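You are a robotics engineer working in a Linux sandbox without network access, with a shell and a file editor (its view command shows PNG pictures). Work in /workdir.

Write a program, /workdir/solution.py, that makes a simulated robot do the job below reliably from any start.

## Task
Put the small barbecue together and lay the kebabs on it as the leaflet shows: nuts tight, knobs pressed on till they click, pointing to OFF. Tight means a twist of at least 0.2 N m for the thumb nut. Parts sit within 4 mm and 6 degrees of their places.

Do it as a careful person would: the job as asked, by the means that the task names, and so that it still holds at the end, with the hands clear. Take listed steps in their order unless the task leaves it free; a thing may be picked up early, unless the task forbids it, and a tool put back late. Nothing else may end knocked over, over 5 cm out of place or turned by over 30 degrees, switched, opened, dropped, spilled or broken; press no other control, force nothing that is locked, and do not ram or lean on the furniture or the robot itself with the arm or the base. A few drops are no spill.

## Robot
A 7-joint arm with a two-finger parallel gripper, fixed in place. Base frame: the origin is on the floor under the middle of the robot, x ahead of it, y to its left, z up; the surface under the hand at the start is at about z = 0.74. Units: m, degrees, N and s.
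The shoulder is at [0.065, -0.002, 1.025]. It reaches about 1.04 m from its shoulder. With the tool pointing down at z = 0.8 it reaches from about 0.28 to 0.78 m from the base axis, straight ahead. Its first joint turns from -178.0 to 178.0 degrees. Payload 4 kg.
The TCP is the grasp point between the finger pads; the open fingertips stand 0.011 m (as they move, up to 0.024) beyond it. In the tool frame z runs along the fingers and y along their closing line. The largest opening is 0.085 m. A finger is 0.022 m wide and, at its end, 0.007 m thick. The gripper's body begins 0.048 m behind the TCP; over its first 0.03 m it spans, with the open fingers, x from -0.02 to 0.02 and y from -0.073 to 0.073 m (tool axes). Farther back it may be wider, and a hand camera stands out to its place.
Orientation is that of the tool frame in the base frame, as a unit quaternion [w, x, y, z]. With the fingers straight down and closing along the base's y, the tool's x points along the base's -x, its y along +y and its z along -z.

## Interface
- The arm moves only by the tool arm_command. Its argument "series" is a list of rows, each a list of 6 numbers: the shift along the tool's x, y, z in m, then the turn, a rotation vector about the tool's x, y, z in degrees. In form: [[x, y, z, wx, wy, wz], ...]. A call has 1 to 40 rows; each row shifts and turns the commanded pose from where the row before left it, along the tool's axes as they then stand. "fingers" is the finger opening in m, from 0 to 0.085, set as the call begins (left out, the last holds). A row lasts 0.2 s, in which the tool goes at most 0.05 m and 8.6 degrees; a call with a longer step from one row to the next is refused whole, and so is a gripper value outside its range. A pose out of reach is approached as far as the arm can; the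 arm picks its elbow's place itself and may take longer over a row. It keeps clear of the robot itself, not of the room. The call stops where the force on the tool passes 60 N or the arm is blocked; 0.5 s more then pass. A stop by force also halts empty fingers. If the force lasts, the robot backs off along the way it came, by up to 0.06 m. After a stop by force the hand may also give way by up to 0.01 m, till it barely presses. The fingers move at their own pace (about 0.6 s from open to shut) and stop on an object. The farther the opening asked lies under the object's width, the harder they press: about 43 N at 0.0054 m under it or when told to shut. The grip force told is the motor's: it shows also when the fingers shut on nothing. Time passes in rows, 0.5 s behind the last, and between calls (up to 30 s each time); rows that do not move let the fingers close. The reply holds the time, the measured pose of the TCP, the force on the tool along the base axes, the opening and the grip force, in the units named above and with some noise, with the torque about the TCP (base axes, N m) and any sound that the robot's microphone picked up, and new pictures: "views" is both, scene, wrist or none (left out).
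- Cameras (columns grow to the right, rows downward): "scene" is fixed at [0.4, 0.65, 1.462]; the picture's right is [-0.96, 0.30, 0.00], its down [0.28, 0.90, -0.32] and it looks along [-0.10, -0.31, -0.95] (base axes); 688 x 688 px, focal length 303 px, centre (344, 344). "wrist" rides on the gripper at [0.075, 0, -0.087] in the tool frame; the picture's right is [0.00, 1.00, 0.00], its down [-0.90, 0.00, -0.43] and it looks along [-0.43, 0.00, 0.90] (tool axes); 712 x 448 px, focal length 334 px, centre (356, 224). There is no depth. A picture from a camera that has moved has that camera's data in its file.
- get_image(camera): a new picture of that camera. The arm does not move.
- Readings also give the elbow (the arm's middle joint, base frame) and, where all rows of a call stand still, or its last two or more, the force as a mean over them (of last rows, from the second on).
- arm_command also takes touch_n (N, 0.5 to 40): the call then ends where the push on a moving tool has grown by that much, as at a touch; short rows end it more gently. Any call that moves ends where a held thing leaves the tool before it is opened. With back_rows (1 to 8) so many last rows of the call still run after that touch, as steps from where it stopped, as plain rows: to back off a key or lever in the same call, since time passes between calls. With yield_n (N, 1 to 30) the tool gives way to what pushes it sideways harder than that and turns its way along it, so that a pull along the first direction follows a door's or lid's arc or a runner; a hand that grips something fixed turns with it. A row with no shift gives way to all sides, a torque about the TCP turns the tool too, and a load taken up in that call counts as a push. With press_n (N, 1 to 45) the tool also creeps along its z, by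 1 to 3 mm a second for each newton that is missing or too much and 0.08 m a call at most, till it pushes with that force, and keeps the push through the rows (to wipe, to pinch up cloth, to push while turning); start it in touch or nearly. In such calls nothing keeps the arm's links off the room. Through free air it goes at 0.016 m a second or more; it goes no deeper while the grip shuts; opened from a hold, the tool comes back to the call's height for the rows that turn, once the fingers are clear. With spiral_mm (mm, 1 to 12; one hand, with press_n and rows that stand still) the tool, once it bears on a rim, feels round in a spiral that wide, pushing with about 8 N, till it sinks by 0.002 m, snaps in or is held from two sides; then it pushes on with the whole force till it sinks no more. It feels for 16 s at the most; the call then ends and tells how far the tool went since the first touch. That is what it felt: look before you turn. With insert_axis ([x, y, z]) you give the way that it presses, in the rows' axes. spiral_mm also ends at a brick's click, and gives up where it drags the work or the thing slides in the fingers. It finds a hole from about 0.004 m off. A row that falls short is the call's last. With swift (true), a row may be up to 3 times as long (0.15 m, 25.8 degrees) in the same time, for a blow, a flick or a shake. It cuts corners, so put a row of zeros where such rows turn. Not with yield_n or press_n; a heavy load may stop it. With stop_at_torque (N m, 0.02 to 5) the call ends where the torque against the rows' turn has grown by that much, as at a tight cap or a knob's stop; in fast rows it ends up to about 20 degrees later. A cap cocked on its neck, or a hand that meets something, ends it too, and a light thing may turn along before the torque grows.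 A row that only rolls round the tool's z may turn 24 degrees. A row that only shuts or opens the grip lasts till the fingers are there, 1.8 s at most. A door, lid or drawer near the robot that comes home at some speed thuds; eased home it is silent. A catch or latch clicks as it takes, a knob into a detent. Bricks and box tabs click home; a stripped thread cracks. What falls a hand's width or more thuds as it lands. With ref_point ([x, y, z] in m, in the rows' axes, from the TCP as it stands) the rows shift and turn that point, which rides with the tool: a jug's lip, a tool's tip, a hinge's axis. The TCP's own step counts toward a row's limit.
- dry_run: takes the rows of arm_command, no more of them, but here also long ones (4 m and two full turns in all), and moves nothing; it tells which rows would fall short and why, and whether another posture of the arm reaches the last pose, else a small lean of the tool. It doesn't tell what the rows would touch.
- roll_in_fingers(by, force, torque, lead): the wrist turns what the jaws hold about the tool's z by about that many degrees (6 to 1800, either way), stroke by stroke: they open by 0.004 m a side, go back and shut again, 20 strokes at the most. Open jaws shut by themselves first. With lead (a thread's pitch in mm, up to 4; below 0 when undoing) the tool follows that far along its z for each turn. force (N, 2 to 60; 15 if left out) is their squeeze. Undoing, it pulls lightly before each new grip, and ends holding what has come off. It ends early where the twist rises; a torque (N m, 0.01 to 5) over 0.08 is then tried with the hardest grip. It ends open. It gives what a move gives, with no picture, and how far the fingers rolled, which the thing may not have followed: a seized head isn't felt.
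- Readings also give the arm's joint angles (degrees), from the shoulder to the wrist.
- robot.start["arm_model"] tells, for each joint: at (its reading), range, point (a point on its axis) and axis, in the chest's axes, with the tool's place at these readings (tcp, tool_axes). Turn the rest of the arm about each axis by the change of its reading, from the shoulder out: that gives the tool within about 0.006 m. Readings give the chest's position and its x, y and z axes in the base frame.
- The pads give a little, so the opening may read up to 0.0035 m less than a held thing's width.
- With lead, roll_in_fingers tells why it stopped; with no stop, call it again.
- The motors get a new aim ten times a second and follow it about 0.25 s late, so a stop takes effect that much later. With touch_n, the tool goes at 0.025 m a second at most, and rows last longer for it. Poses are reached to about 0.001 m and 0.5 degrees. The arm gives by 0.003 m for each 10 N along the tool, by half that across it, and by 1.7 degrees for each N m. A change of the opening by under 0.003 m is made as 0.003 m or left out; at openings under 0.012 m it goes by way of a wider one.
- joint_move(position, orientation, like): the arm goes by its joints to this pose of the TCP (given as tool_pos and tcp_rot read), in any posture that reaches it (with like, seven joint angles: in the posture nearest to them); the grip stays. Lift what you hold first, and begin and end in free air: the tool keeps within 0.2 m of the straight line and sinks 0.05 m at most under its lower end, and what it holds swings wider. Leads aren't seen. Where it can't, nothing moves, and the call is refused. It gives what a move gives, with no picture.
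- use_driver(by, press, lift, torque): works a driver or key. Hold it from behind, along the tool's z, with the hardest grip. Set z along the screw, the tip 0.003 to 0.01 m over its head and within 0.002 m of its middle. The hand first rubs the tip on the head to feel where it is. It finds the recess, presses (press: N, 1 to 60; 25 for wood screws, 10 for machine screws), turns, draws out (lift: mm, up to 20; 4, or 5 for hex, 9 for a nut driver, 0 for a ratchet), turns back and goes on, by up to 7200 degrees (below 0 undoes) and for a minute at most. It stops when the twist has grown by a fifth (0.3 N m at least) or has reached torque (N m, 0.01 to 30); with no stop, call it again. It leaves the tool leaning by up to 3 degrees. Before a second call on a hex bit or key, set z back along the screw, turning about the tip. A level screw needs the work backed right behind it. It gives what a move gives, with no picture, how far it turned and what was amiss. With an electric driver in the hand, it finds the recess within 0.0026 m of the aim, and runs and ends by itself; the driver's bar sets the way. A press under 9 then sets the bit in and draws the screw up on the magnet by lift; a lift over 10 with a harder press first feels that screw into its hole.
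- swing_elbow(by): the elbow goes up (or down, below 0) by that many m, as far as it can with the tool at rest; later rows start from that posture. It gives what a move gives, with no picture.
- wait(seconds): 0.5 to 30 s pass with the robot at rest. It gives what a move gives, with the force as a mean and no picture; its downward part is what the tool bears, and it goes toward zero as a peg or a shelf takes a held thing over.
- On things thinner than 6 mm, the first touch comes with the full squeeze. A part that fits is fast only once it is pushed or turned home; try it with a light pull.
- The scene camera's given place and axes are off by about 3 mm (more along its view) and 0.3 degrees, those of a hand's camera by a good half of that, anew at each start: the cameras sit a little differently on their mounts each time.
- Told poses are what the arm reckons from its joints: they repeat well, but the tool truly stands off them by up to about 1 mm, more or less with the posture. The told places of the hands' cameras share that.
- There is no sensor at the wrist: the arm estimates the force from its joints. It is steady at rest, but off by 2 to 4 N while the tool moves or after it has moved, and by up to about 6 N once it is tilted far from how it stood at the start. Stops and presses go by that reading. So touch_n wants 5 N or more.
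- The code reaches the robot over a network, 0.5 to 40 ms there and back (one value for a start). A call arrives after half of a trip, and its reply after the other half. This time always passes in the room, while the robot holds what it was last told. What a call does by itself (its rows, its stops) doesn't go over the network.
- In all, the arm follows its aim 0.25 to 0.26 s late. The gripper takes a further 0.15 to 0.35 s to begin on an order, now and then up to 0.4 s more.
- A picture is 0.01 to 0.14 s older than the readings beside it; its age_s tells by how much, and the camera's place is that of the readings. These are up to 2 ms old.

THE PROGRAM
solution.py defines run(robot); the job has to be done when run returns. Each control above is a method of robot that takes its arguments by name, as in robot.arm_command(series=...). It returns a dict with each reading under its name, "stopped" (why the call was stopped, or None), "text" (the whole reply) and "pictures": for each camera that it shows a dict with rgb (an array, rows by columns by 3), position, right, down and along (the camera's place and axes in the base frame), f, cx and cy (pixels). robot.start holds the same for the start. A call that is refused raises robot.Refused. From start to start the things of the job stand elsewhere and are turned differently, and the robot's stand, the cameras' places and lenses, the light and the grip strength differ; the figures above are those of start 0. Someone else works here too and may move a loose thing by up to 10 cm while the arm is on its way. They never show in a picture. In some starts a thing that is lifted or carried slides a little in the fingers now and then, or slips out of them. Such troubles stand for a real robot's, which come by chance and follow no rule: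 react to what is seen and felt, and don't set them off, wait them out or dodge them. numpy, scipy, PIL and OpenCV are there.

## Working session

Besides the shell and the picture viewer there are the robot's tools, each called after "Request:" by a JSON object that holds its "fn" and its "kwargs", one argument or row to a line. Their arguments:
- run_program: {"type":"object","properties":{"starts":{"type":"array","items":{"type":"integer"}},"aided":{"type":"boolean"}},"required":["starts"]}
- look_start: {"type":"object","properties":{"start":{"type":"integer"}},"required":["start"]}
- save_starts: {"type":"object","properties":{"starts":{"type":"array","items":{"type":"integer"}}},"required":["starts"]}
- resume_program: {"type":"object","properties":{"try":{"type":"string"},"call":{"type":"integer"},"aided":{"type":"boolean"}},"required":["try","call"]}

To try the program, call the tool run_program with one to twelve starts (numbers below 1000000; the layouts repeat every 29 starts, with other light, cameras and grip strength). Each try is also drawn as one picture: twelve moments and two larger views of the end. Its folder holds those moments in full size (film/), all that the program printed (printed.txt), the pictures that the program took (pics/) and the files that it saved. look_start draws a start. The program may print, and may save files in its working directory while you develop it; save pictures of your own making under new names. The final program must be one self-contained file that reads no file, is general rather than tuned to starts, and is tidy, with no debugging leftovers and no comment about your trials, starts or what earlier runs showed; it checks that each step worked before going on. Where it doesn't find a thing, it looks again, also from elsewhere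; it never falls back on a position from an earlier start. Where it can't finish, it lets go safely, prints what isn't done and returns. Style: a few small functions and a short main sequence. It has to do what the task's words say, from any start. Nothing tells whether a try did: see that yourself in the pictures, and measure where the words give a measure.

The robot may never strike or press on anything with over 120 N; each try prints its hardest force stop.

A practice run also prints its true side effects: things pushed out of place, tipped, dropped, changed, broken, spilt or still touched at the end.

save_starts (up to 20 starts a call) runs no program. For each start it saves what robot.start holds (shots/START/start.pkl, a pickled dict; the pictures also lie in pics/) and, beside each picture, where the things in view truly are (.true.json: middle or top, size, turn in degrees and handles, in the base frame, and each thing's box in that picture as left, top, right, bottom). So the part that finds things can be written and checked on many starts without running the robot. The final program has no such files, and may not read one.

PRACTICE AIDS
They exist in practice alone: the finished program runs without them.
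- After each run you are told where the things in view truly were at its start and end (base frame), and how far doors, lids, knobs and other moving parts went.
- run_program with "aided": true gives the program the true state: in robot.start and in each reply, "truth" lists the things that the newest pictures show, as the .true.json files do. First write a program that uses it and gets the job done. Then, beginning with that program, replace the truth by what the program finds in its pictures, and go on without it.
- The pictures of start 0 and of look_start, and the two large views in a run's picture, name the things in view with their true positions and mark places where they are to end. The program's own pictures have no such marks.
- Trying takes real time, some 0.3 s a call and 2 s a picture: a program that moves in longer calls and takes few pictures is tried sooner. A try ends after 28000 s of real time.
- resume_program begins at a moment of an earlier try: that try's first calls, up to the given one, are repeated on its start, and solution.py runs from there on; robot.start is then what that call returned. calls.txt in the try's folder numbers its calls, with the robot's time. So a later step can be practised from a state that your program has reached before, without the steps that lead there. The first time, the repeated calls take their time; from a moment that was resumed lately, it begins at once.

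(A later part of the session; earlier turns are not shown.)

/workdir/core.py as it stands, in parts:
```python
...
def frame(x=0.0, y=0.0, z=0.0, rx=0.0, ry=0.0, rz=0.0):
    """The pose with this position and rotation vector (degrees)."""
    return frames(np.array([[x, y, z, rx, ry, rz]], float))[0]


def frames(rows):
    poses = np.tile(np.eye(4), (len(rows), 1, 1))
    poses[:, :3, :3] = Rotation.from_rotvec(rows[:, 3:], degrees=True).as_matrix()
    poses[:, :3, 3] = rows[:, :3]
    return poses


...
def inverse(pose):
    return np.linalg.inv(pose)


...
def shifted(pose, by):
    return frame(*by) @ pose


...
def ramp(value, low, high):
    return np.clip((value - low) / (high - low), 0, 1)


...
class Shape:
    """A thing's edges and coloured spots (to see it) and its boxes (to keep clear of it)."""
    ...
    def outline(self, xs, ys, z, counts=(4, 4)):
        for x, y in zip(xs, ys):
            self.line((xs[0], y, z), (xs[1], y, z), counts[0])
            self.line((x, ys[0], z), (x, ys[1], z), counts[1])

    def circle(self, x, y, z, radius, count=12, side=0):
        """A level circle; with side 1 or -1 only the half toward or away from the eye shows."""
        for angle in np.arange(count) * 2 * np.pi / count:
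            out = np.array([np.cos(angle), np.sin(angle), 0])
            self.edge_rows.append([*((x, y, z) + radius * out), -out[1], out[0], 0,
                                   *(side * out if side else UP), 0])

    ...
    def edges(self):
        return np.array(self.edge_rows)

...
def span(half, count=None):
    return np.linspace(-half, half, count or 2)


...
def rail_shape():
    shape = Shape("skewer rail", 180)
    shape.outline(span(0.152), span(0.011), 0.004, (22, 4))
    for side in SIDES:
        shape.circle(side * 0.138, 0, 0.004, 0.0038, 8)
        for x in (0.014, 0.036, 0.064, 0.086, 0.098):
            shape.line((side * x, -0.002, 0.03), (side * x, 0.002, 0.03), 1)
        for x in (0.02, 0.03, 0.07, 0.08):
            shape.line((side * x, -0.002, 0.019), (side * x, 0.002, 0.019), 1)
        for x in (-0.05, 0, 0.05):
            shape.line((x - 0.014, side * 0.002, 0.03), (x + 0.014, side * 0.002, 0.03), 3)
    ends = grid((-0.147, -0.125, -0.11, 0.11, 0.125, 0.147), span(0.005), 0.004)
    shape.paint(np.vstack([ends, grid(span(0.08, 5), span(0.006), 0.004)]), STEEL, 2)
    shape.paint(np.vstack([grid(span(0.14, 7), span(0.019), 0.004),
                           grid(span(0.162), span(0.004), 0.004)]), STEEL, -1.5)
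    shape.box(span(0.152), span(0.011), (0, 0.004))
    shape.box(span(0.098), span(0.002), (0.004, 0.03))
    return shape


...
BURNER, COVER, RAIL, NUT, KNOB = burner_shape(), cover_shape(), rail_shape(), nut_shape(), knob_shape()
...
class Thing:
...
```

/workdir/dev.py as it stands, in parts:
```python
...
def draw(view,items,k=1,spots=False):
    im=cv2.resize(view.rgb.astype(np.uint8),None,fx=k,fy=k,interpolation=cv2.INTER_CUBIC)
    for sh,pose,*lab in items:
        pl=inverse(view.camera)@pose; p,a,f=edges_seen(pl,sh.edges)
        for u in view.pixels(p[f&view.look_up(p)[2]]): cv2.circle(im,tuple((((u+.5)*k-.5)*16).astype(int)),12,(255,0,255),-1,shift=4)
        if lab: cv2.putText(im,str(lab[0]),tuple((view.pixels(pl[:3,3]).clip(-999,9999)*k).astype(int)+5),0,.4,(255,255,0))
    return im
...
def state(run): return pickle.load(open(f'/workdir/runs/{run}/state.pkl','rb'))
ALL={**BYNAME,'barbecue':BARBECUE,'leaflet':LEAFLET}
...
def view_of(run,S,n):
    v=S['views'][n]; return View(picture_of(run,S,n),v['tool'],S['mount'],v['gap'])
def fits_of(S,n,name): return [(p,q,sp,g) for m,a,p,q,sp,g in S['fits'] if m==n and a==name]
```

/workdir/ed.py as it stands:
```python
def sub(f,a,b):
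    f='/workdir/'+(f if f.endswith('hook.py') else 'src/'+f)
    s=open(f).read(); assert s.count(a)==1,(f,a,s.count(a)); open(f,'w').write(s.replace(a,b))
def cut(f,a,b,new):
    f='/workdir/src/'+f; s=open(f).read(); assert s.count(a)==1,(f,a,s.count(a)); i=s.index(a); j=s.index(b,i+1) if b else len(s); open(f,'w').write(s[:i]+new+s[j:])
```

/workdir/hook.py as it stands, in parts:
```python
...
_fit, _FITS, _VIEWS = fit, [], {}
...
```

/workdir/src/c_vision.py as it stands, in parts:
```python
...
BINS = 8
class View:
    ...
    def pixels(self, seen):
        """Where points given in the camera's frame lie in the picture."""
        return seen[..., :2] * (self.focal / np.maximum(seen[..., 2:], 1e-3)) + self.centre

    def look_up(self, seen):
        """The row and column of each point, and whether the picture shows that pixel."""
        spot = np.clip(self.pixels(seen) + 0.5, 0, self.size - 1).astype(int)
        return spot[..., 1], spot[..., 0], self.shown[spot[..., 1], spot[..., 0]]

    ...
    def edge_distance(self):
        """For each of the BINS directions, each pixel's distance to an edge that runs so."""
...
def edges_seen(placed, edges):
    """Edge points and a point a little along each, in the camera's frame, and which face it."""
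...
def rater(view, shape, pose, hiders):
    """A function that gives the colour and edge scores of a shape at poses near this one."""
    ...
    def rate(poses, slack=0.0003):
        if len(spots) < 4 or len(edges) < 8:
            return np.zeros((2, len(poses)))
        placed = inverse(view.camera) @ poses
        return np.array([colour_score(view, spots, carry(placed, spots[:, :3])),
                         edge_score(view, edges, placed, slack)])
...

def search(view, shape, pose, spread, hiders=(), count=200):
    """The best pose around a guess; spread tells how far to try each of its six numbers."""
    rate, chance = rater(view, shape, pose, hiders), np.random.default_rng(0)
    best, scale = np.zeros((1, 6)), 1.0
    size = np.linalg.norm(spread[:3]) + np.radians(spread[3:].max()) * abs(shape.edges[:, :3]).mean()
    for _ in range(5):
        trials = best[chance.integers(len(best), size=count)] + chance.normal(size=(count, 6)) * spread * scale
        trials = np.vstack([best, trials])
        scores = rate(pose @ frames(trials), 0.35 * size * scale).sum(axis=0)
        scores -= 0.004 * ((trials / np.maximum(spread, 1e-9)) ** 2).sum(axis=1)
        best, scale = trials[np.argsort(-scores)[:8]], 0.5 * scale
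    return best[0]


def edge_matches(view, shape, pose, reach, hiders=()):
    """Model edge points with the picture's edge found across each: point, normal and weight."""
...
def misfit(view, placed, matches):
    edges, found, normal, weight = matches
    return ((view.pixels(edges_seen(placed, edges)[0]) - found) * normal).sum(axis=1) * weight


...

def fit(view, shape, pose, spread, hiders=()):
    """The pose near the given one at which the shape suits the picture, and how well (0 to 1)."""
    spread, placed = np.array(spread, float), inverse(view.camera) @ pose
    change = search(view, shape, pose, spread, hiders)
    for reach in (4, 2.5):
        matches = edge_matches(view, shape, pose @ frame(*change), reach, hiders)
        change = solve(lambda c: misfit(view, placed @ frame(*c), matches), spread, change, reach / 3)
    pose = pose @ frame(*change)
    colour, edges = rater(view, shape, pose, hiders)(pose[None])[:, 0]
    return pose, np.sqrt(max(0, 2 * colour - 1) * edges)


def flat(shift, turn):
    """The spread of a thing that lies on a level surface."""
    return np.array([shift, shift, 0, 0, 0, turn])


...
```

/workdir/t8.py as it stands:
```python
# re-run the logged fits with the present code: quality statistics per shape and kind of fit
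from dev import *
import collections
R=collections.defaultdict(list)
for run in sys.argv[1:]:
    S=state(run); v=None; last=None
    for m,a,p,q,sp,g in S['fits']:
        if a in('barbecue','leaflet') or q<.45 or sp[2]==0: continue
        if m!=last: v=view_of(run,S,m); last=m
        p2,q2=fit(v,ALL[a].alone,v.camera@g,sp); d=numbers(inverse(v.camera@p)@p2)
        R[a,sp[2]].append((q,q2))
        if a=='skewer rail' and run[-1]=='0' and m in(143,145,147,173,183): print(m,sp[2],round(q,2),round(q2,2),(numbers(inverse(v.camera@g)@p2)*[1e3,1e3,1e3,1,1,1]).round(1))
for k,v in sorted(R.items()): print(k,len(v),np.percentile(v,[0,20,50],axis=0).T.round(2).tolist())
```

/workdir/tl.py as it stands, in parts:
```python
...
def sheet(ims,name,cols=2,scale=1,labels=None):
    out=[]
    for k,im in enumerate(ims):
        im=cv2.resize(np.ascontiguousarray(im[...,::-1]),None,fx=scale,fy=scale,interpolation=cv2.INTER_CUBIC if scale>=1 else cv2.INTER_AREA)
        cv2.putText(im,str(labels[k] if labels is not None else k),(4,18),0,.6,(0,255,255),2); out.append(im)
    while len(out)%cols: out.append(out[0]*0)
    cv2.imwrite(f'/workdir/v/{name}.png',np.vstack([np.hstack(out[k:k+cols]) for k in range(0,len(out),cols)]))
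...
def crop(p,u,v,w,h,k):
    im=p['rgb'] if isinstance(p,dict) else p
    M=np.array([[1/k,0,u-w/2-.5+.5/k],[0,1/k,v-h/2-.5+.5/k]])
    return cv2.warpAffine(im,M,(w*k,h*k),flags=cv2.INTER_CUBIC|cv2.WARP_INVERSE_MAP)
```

View /workdir/v/a.png

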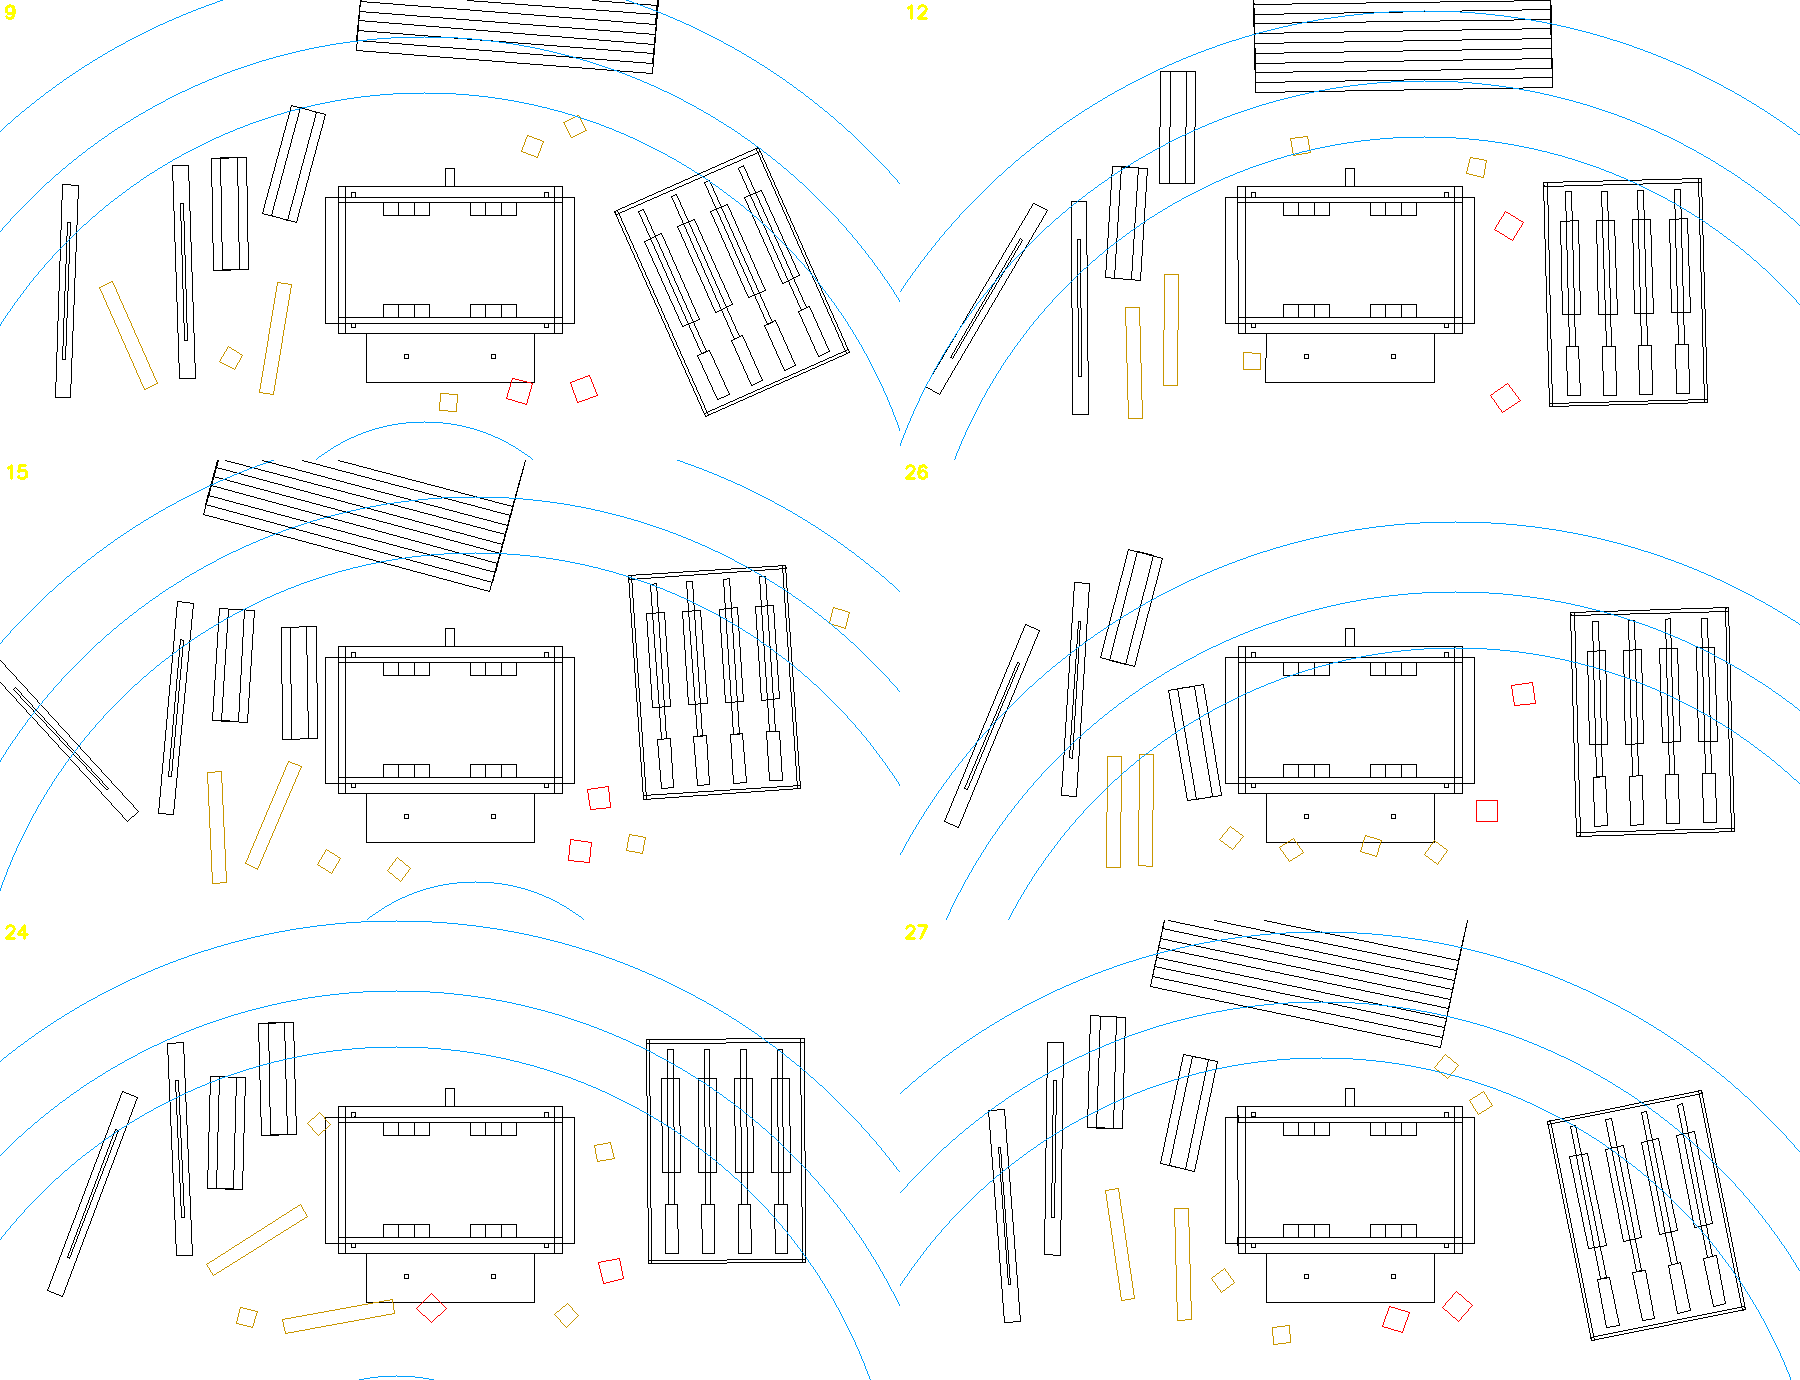

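```bash
cd /workdir && cat > t7.py <<'E'
from dev import *
run='013_start10'; S=state(run); out=[]
for n,k in ((145,0),(145,1),(183,0)):
    v=view_of(run,S,n); p,q,_,_=fits_of(S,n,'skewer rail')[k]; E=RAIL.edges
    print(n,rater(v,RAIL.alone,v.camera@p,[])((v.camera@p)[None]).ravel())
    pts,ah,fa=edges_seen(p,E); r,c,sh=v.look_up(pts); st=v.pixels(ah)-v.pixels(pts); way=np.round(np.arctan2(st[:,1],st[:,0])*BINS/np.pi).astype(int)%BINS
    d=v.edge_distance[way,r,c]; cr=abs(E[:,3])<.7
    print(' cross',d[sh&fa&cr],'long',d[sh&fa&~cr])
    im=v.rgb.copy(); im[v.edge_distance[0]==0]=(255,0,0); im[v.edge_distance[4]==0]=(0,0,255); im[~v.shown]//=3; out.append(crop(im,356,224,200,448,2))
sheet(out,'a',3)
E
python3 t7.py
```

```text
145 [0.80332739 0.956348  ]
 cross [0 0 2 0 0 0 0 0 0 0 0 0] long [0 0 0 0 0 0 0 0 0 0 0 0 0 0 0 0 0 0 0 6 0 0 0]
145 [0.98319328 0.63561942]
 cross [ 0  2  3  6  5  7 13 11  0  0  0 18  2] long [0 0 0 0 0 0 0 0 0 0 0 0 0 0 0 0 0 0 0 0 0 0 0 0 0]
183 [0.91156863 0.57358015]
 cross [ 0  0  1  0  2  4  5 15  5  8  0  5  0  3  0 24 19  1 19  0  2  4  6 17
  0] long [ 0  0  0  0  0  0  0  0  0  0  0  0  0  0  0  0  0  1  0  1  1  0  0  0
  0  0  0  0  0  0  0  0  0  0  0  0  0  0  0  0  1  0  2  0  7  5  1  4
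  0  0  0  0  0  0  0  1  0 13 31 21 14  0  0  0  0  6  6  5  0  0]
```

View /workdir/v/a.png

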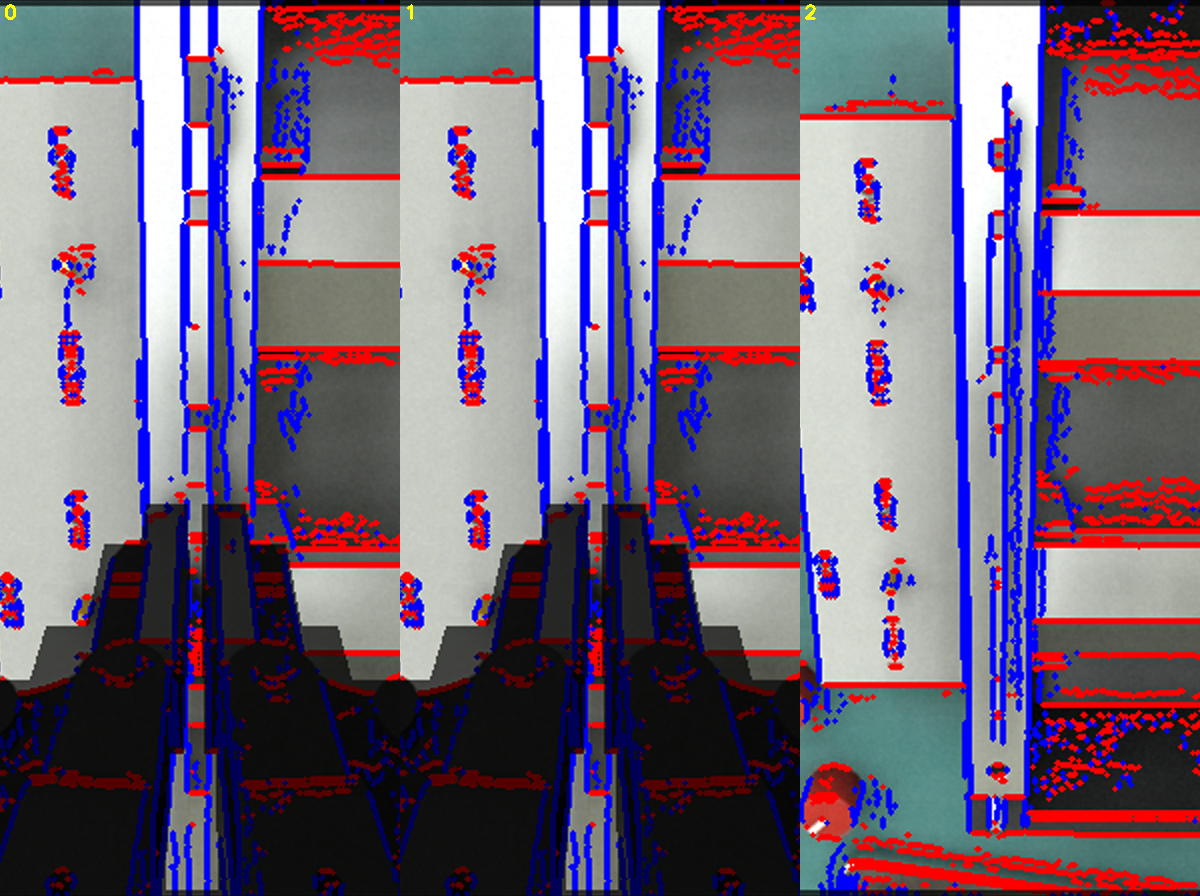

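```bash
cd /workdir && python3 - <<'E'
from ed import *
sub('c_vision.py','    return pose, np.sqrt(max(0, 2 * colour - 1) * edges)\n','''    return pose, edges * ramp(colour, 0.5, 0.78)


def refit(view, shape, pose, near, far, hiders=()):
    """Fits a shape close to where it should be, unless a pose farther off suits clearly better."""
    close, wide = fit(view, shape.alone, pose, near, hiders), fit(view, shape.alone, pose, far, hiders, 600)
    return wide if wide[1] > close[1] + 0.08 else close
''')
sub('c_vision.py','def search(view, shape, pose, spread, hiders=(), count=200):','def search(view, shape, pose, spread, hiders, count):')
sub('c_vision.py','''        scores = rate(pose @ frames(trials), 0.35 * size * scale).sum(axis=0)
''','''        scores = (0.3 + 0.7 * scale, 1) @ rate(pose @ frames(trials), 0.35 * size * scale)
''')
sub('c_vision.py','def fit(view, shape, pose, spread, hiders=()):','def fit(view, shape, pose, spread, hiders=(), count=200):')
sub('c_vision.py','change = search(view, shape, pose, spread, hiders)','change = search(view, shape, pose, spread, hiders, count)')
sub('hook.py','''def fit(view, shape, pose, spread, hiders=()):
    p, q = _fit(view, shape, pose, spread, hiders)''','''def fit(view, shape, pose, spread, hiders=(), count=200):
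    p, q = _fit(view, shape, pose, spread, hiders, count)''')
E
cat > t9.py <<'E'
# quality of all logged fits, redone with the present code (no hiders but the barbecue)
from dev import *
import collections
R=collections.defaultdict(list); Z=collections.defaultdict(list)
for run in sys.argv[1:]:
    S=state(run); v=None; last=None; F=[Thing(ALL[a],p) for a,p in S['fixed'][:2]]
    for m,a,p,q,sp,g in S['fits']:
        if sp[2]>0 and a!='barbecue' or S['views'][m]['tool'] is None or sp[0]==.0007: continue
        if m!=last: v=view_of(run,S,m); last=m
        p2,q2=fit(v,ALL[a],v.camera@g,sp,F[:1] if a!='leaflet' else [])
        R[a,q>.62].append(q2)
        if q>.8 and np.linalg.norm(p[:3,3])<.26 and a not in('barbecue','leaflet'):
            Z[a].append(1e3*(fit(v,ALL[a],p2,sp*.5+[0,0,.004,0,0,0],F[:1])[0][2,3]-p2[2,3]))
for k,v in sorted(R.items()): print(k,len(v),np.percentile(v,[0,5,20,50,80,100]).round(2).tolist())
for k,v in Z.items(): print('z',k,len(v),np.percentile(v,[20,50,80]).round(1))
E
python3 t9.py 013_start1 013_start10; python3 t8.py 013_start1 013_start10
```

```text
('barbecue', np.True_) 18 [0.9, 0.91, 0.94, 0.97, 0.99, 1.0]
('burner tube', np.False_) 8 [0.08, 0.14, 0.25, 0.29, 0.46, 0.54]
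('burner tube', np.True_) 30 [0.62, 0.82, 0.92, 0.97, 0.99, 1.0]
('chicken kebab', np.False_) 24 [0.17, 0.19, 0.25, 0.37, 0.51, 0.64]
('chicken kebab', np.True_) 9 [0.84, 0.89, 0.98, 0.99, 0.99, 1.0]
('flame cover', np.False_) 14 [0.09, 0.1, 0.13, 0.19, 0.35, 0.57]
('flame cover', np.True_) 25 [0.18, 0.37, 0.87, 0.99, 1.0, 1.0]
('gas knob', np.False_) 5 [0.19, 0.22, 0.3, 0.35, 0.47, 0.52]
('gas knob', np.True_) 42 [0.67, 0.78, 0.86, 0.95, 0.98, 1.0]
('lamb kebab', np.True_) 12 [0.46, 0.69, 0.92, 0.99, 1.0, 1.0]
('leaflet', np.False_) 1 [0.51, 0.51, 0.51, 0.51, 0.51, 0.51]
('leaflet', np.True_) 3 [0.8, 0.82, 0.88, 0.99, 0.99, 0.99]
('skewer rail', np.False_) 7 [0.21, 0.23, 0.28, 0.35, 0.36, 0.5]
('skewer rail', np.True_) 33 [0.26, 0.76, 0.9, 0.93, 0.96, 0.99]
('thumb nut', np.True_) 61 [0.47, 0.91, 0.97, 0.99, 1.0, 1.0]
('tray', np.False_) 6 [0.05, 0.06, 0.1, 0.18, 0.25, 0.41]
('tray', np.True_) 4 [0.92, 0.93, 0.97, 1.0, 1.0, 1.0]
z burner tube 5 [-1.2 -1.  -0.7]
z thumb nut 12 [-1.4 -0.7 -0.2]
z flame cover 7 [-1.9 -1.8 -1.5]
z skewer rail 5 [-1.2 -1.  -0.8]
z gas knob 8 [-3.9 -3.4 -2.8]
143 0.0007 0.87 0.99 [-1.2 -0.4 -0.4 -0.1  0.1 -0.2]
143 0.005 0.87 0.99 [-1.2 -0.4 -0.5 -0.2  0.2 -0.2]
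145 0.0007 0.76 0.96 [ 0.1 -0.1 -0.2 -0.1  0.2  0. ]
145 0.005 0.88 0.96 [ 0.  -0.2 -0.2 -0.3  0.4  0.1]
147 0.0007 0.89 0.64 [-0.   0.  -0.   0.1 -0.1 -0. ]
147 0.005 0.89 0.62 [-0.6  0.1  2.2  0.1  2.3 -0. ]
173 0.0007 0.68 0.59 [-4.5 -0.1  0.3  0.1 -0.6  0. ]
173 0.005 0.79 0.56 [-4.   0.  -0.8  0.  -1.9 -0. ]
183 0.0015 0.78 0.58 [-0.4 -0.6  1.9 -0.1  0.3 -0. ]
('burner tube', np.float64(0.0007)) 16 [[0.99, 0.99, 1.0], [0.98, 0.99, 1.0]]
('burner tube', np.float64(0.0015)) 4 [[0.99, 0.99, 1.0], [0.98, 0.99, 0.99]]
('burner tube', np.float64(0.005)) 16 [[0.99, 1.0, 1.0], [0.86, 0.99, 1.0]]
('flame cover', np.float64(0.0007)) 14 [[0.81, 0.89, 0.91], [0.99, 1.0, 1.0]]
('flame cover', np.float64(0.0015)) 4 [[0.99, 1.0, 1.0], [1.0, 1.0, 1.0]]
('flame cover', np.float64(0.005)) 14 [[0.81, 0.89, 0.91], [0.98, 1.0, 1.0]]
('gas knob', np.float64(0.0007)) 60 [[0.69, 0.75, 0.85], [0.86, 0.96, 1.0]]
('gas knob', np.float64(0.0015)) 1 [[0.97, 0.97, 0.97], [0.94, 0.94, 0.94]]
('gas knob', np.float64(0.005)) 60 [[0.71, 0.77, 0.85], [0.88, 0.98, 1.0]]
('skewer rail', np.float64(0.0007)) 26 [[0.68, 0.82, 0.87], [0.5, 0.56, 0.92]]
('skewer rail', np.float64(0.0015)) 4 [[0.78, 0.89, 0.96], [0.58, 0.76, 0.89]]
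('skewer rail', np.float64(0.005)) 26 [[0.74, 0.82, 0.87], [0.56, 0.64, 0.93]]
('thumb nut', np.float64(0.0007)) 41 [[0.97, 0.98, 0.99], [0.94, 0.95, 0.98]]
('thumb nut', np.float64(0.0015)) 8 [[0.95, 0.97, 0.99], [0.89, 0.94, 0.97]]
('thumb nut', np.float64(0.005)) 41 [[0.97, 0.98, 0.99], [0.94, 0.96, 0.98]]
```

```bash
cd /workdir && cat > t7.py <<'E'
from dev import *
D=[]; out=[]
for run in ('013_start1','013_start10'):
    S=state(run)
    for m,a,p,q,sp,g in S['fits']:
        if a=='gas knob' and sp[2]==0 and q>.85 and np.linalg.norm(p[:3,3])<.33:
            v=view_of(run,S,m); P=shifted(v.camera@p,(0,0,S['barbecue'][2,3]-.74)); P,_=fit(v,KNOB,P,flat(.002,5)); D.append((v,P))
            if np.linalg.norm(p[:3,3])<.2: u=v.pixels(p[:3,3]+.01*p[:3,2]); out.append(crop(draw(v,[(KNOB,P)],4),u[0]*4,u[1]*4,440,440,1))
sheet(out[:6],'a',3)
def sh(x):
    s=Shape('k'); s.circle(0,0,x[0],x[1],24,side=-1); s.circle(0,0,.0005,x[2],24,side=1); s.outline((x[3],x[4]),span(x[5]),x[6],(6,2)); return s
x=np.array([.0205,.0157,.0158,-.015,-.004,.0015,.021])
for it in range(3):
    K=sh(x); M=[]
    for v,P in D:
        e,f,n,w=edge_matches(v,K,P,3); idx=[int(np.argmin(abs(K.edges-r).sum(1))) for r in e]; M.append((idx,f,n,w))
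    def res(c):
        K=sh(x+c[:7]); return np.concatenate([misfit(v,inverse(v.camera)@P@frame(*c[7+3*k:9+3*k],rz=c[9+3*k]),(K.edges[m[0]],*m[1:])) for k,((v,P),m) in enumerate(zip(D,M))])
    c=least_squares(res,np.zeros(7+3*len(D)),loss='cauchy',f_scale=.5,x_scale=np.r_[[.001]*7,[.001,.001,1]*len(D)]).x
    x=x+c[:7]; D=[(v,P@frame(*c[7+3*k:9+3*k],rz=c[9+3*k])) for k,(v,P) in enumerate(D)]; print(len(D),(x*1e3).round(2),np.median(abs(res(c*0))))
E
python3 t7.py
```

```text
19 [ 20.36  15.06  15.77 -13.45  -1.95   1.71  21.96] 0.1650035252525783
19 [ 20.22  15.06  15.8  -13.23  -1.78   1.71  22.13] 0.1602512642328066
19 [ 20.34  15.01  15.79 -13.22  -1.78   1.71  22.16] 0.15936017680065767
```

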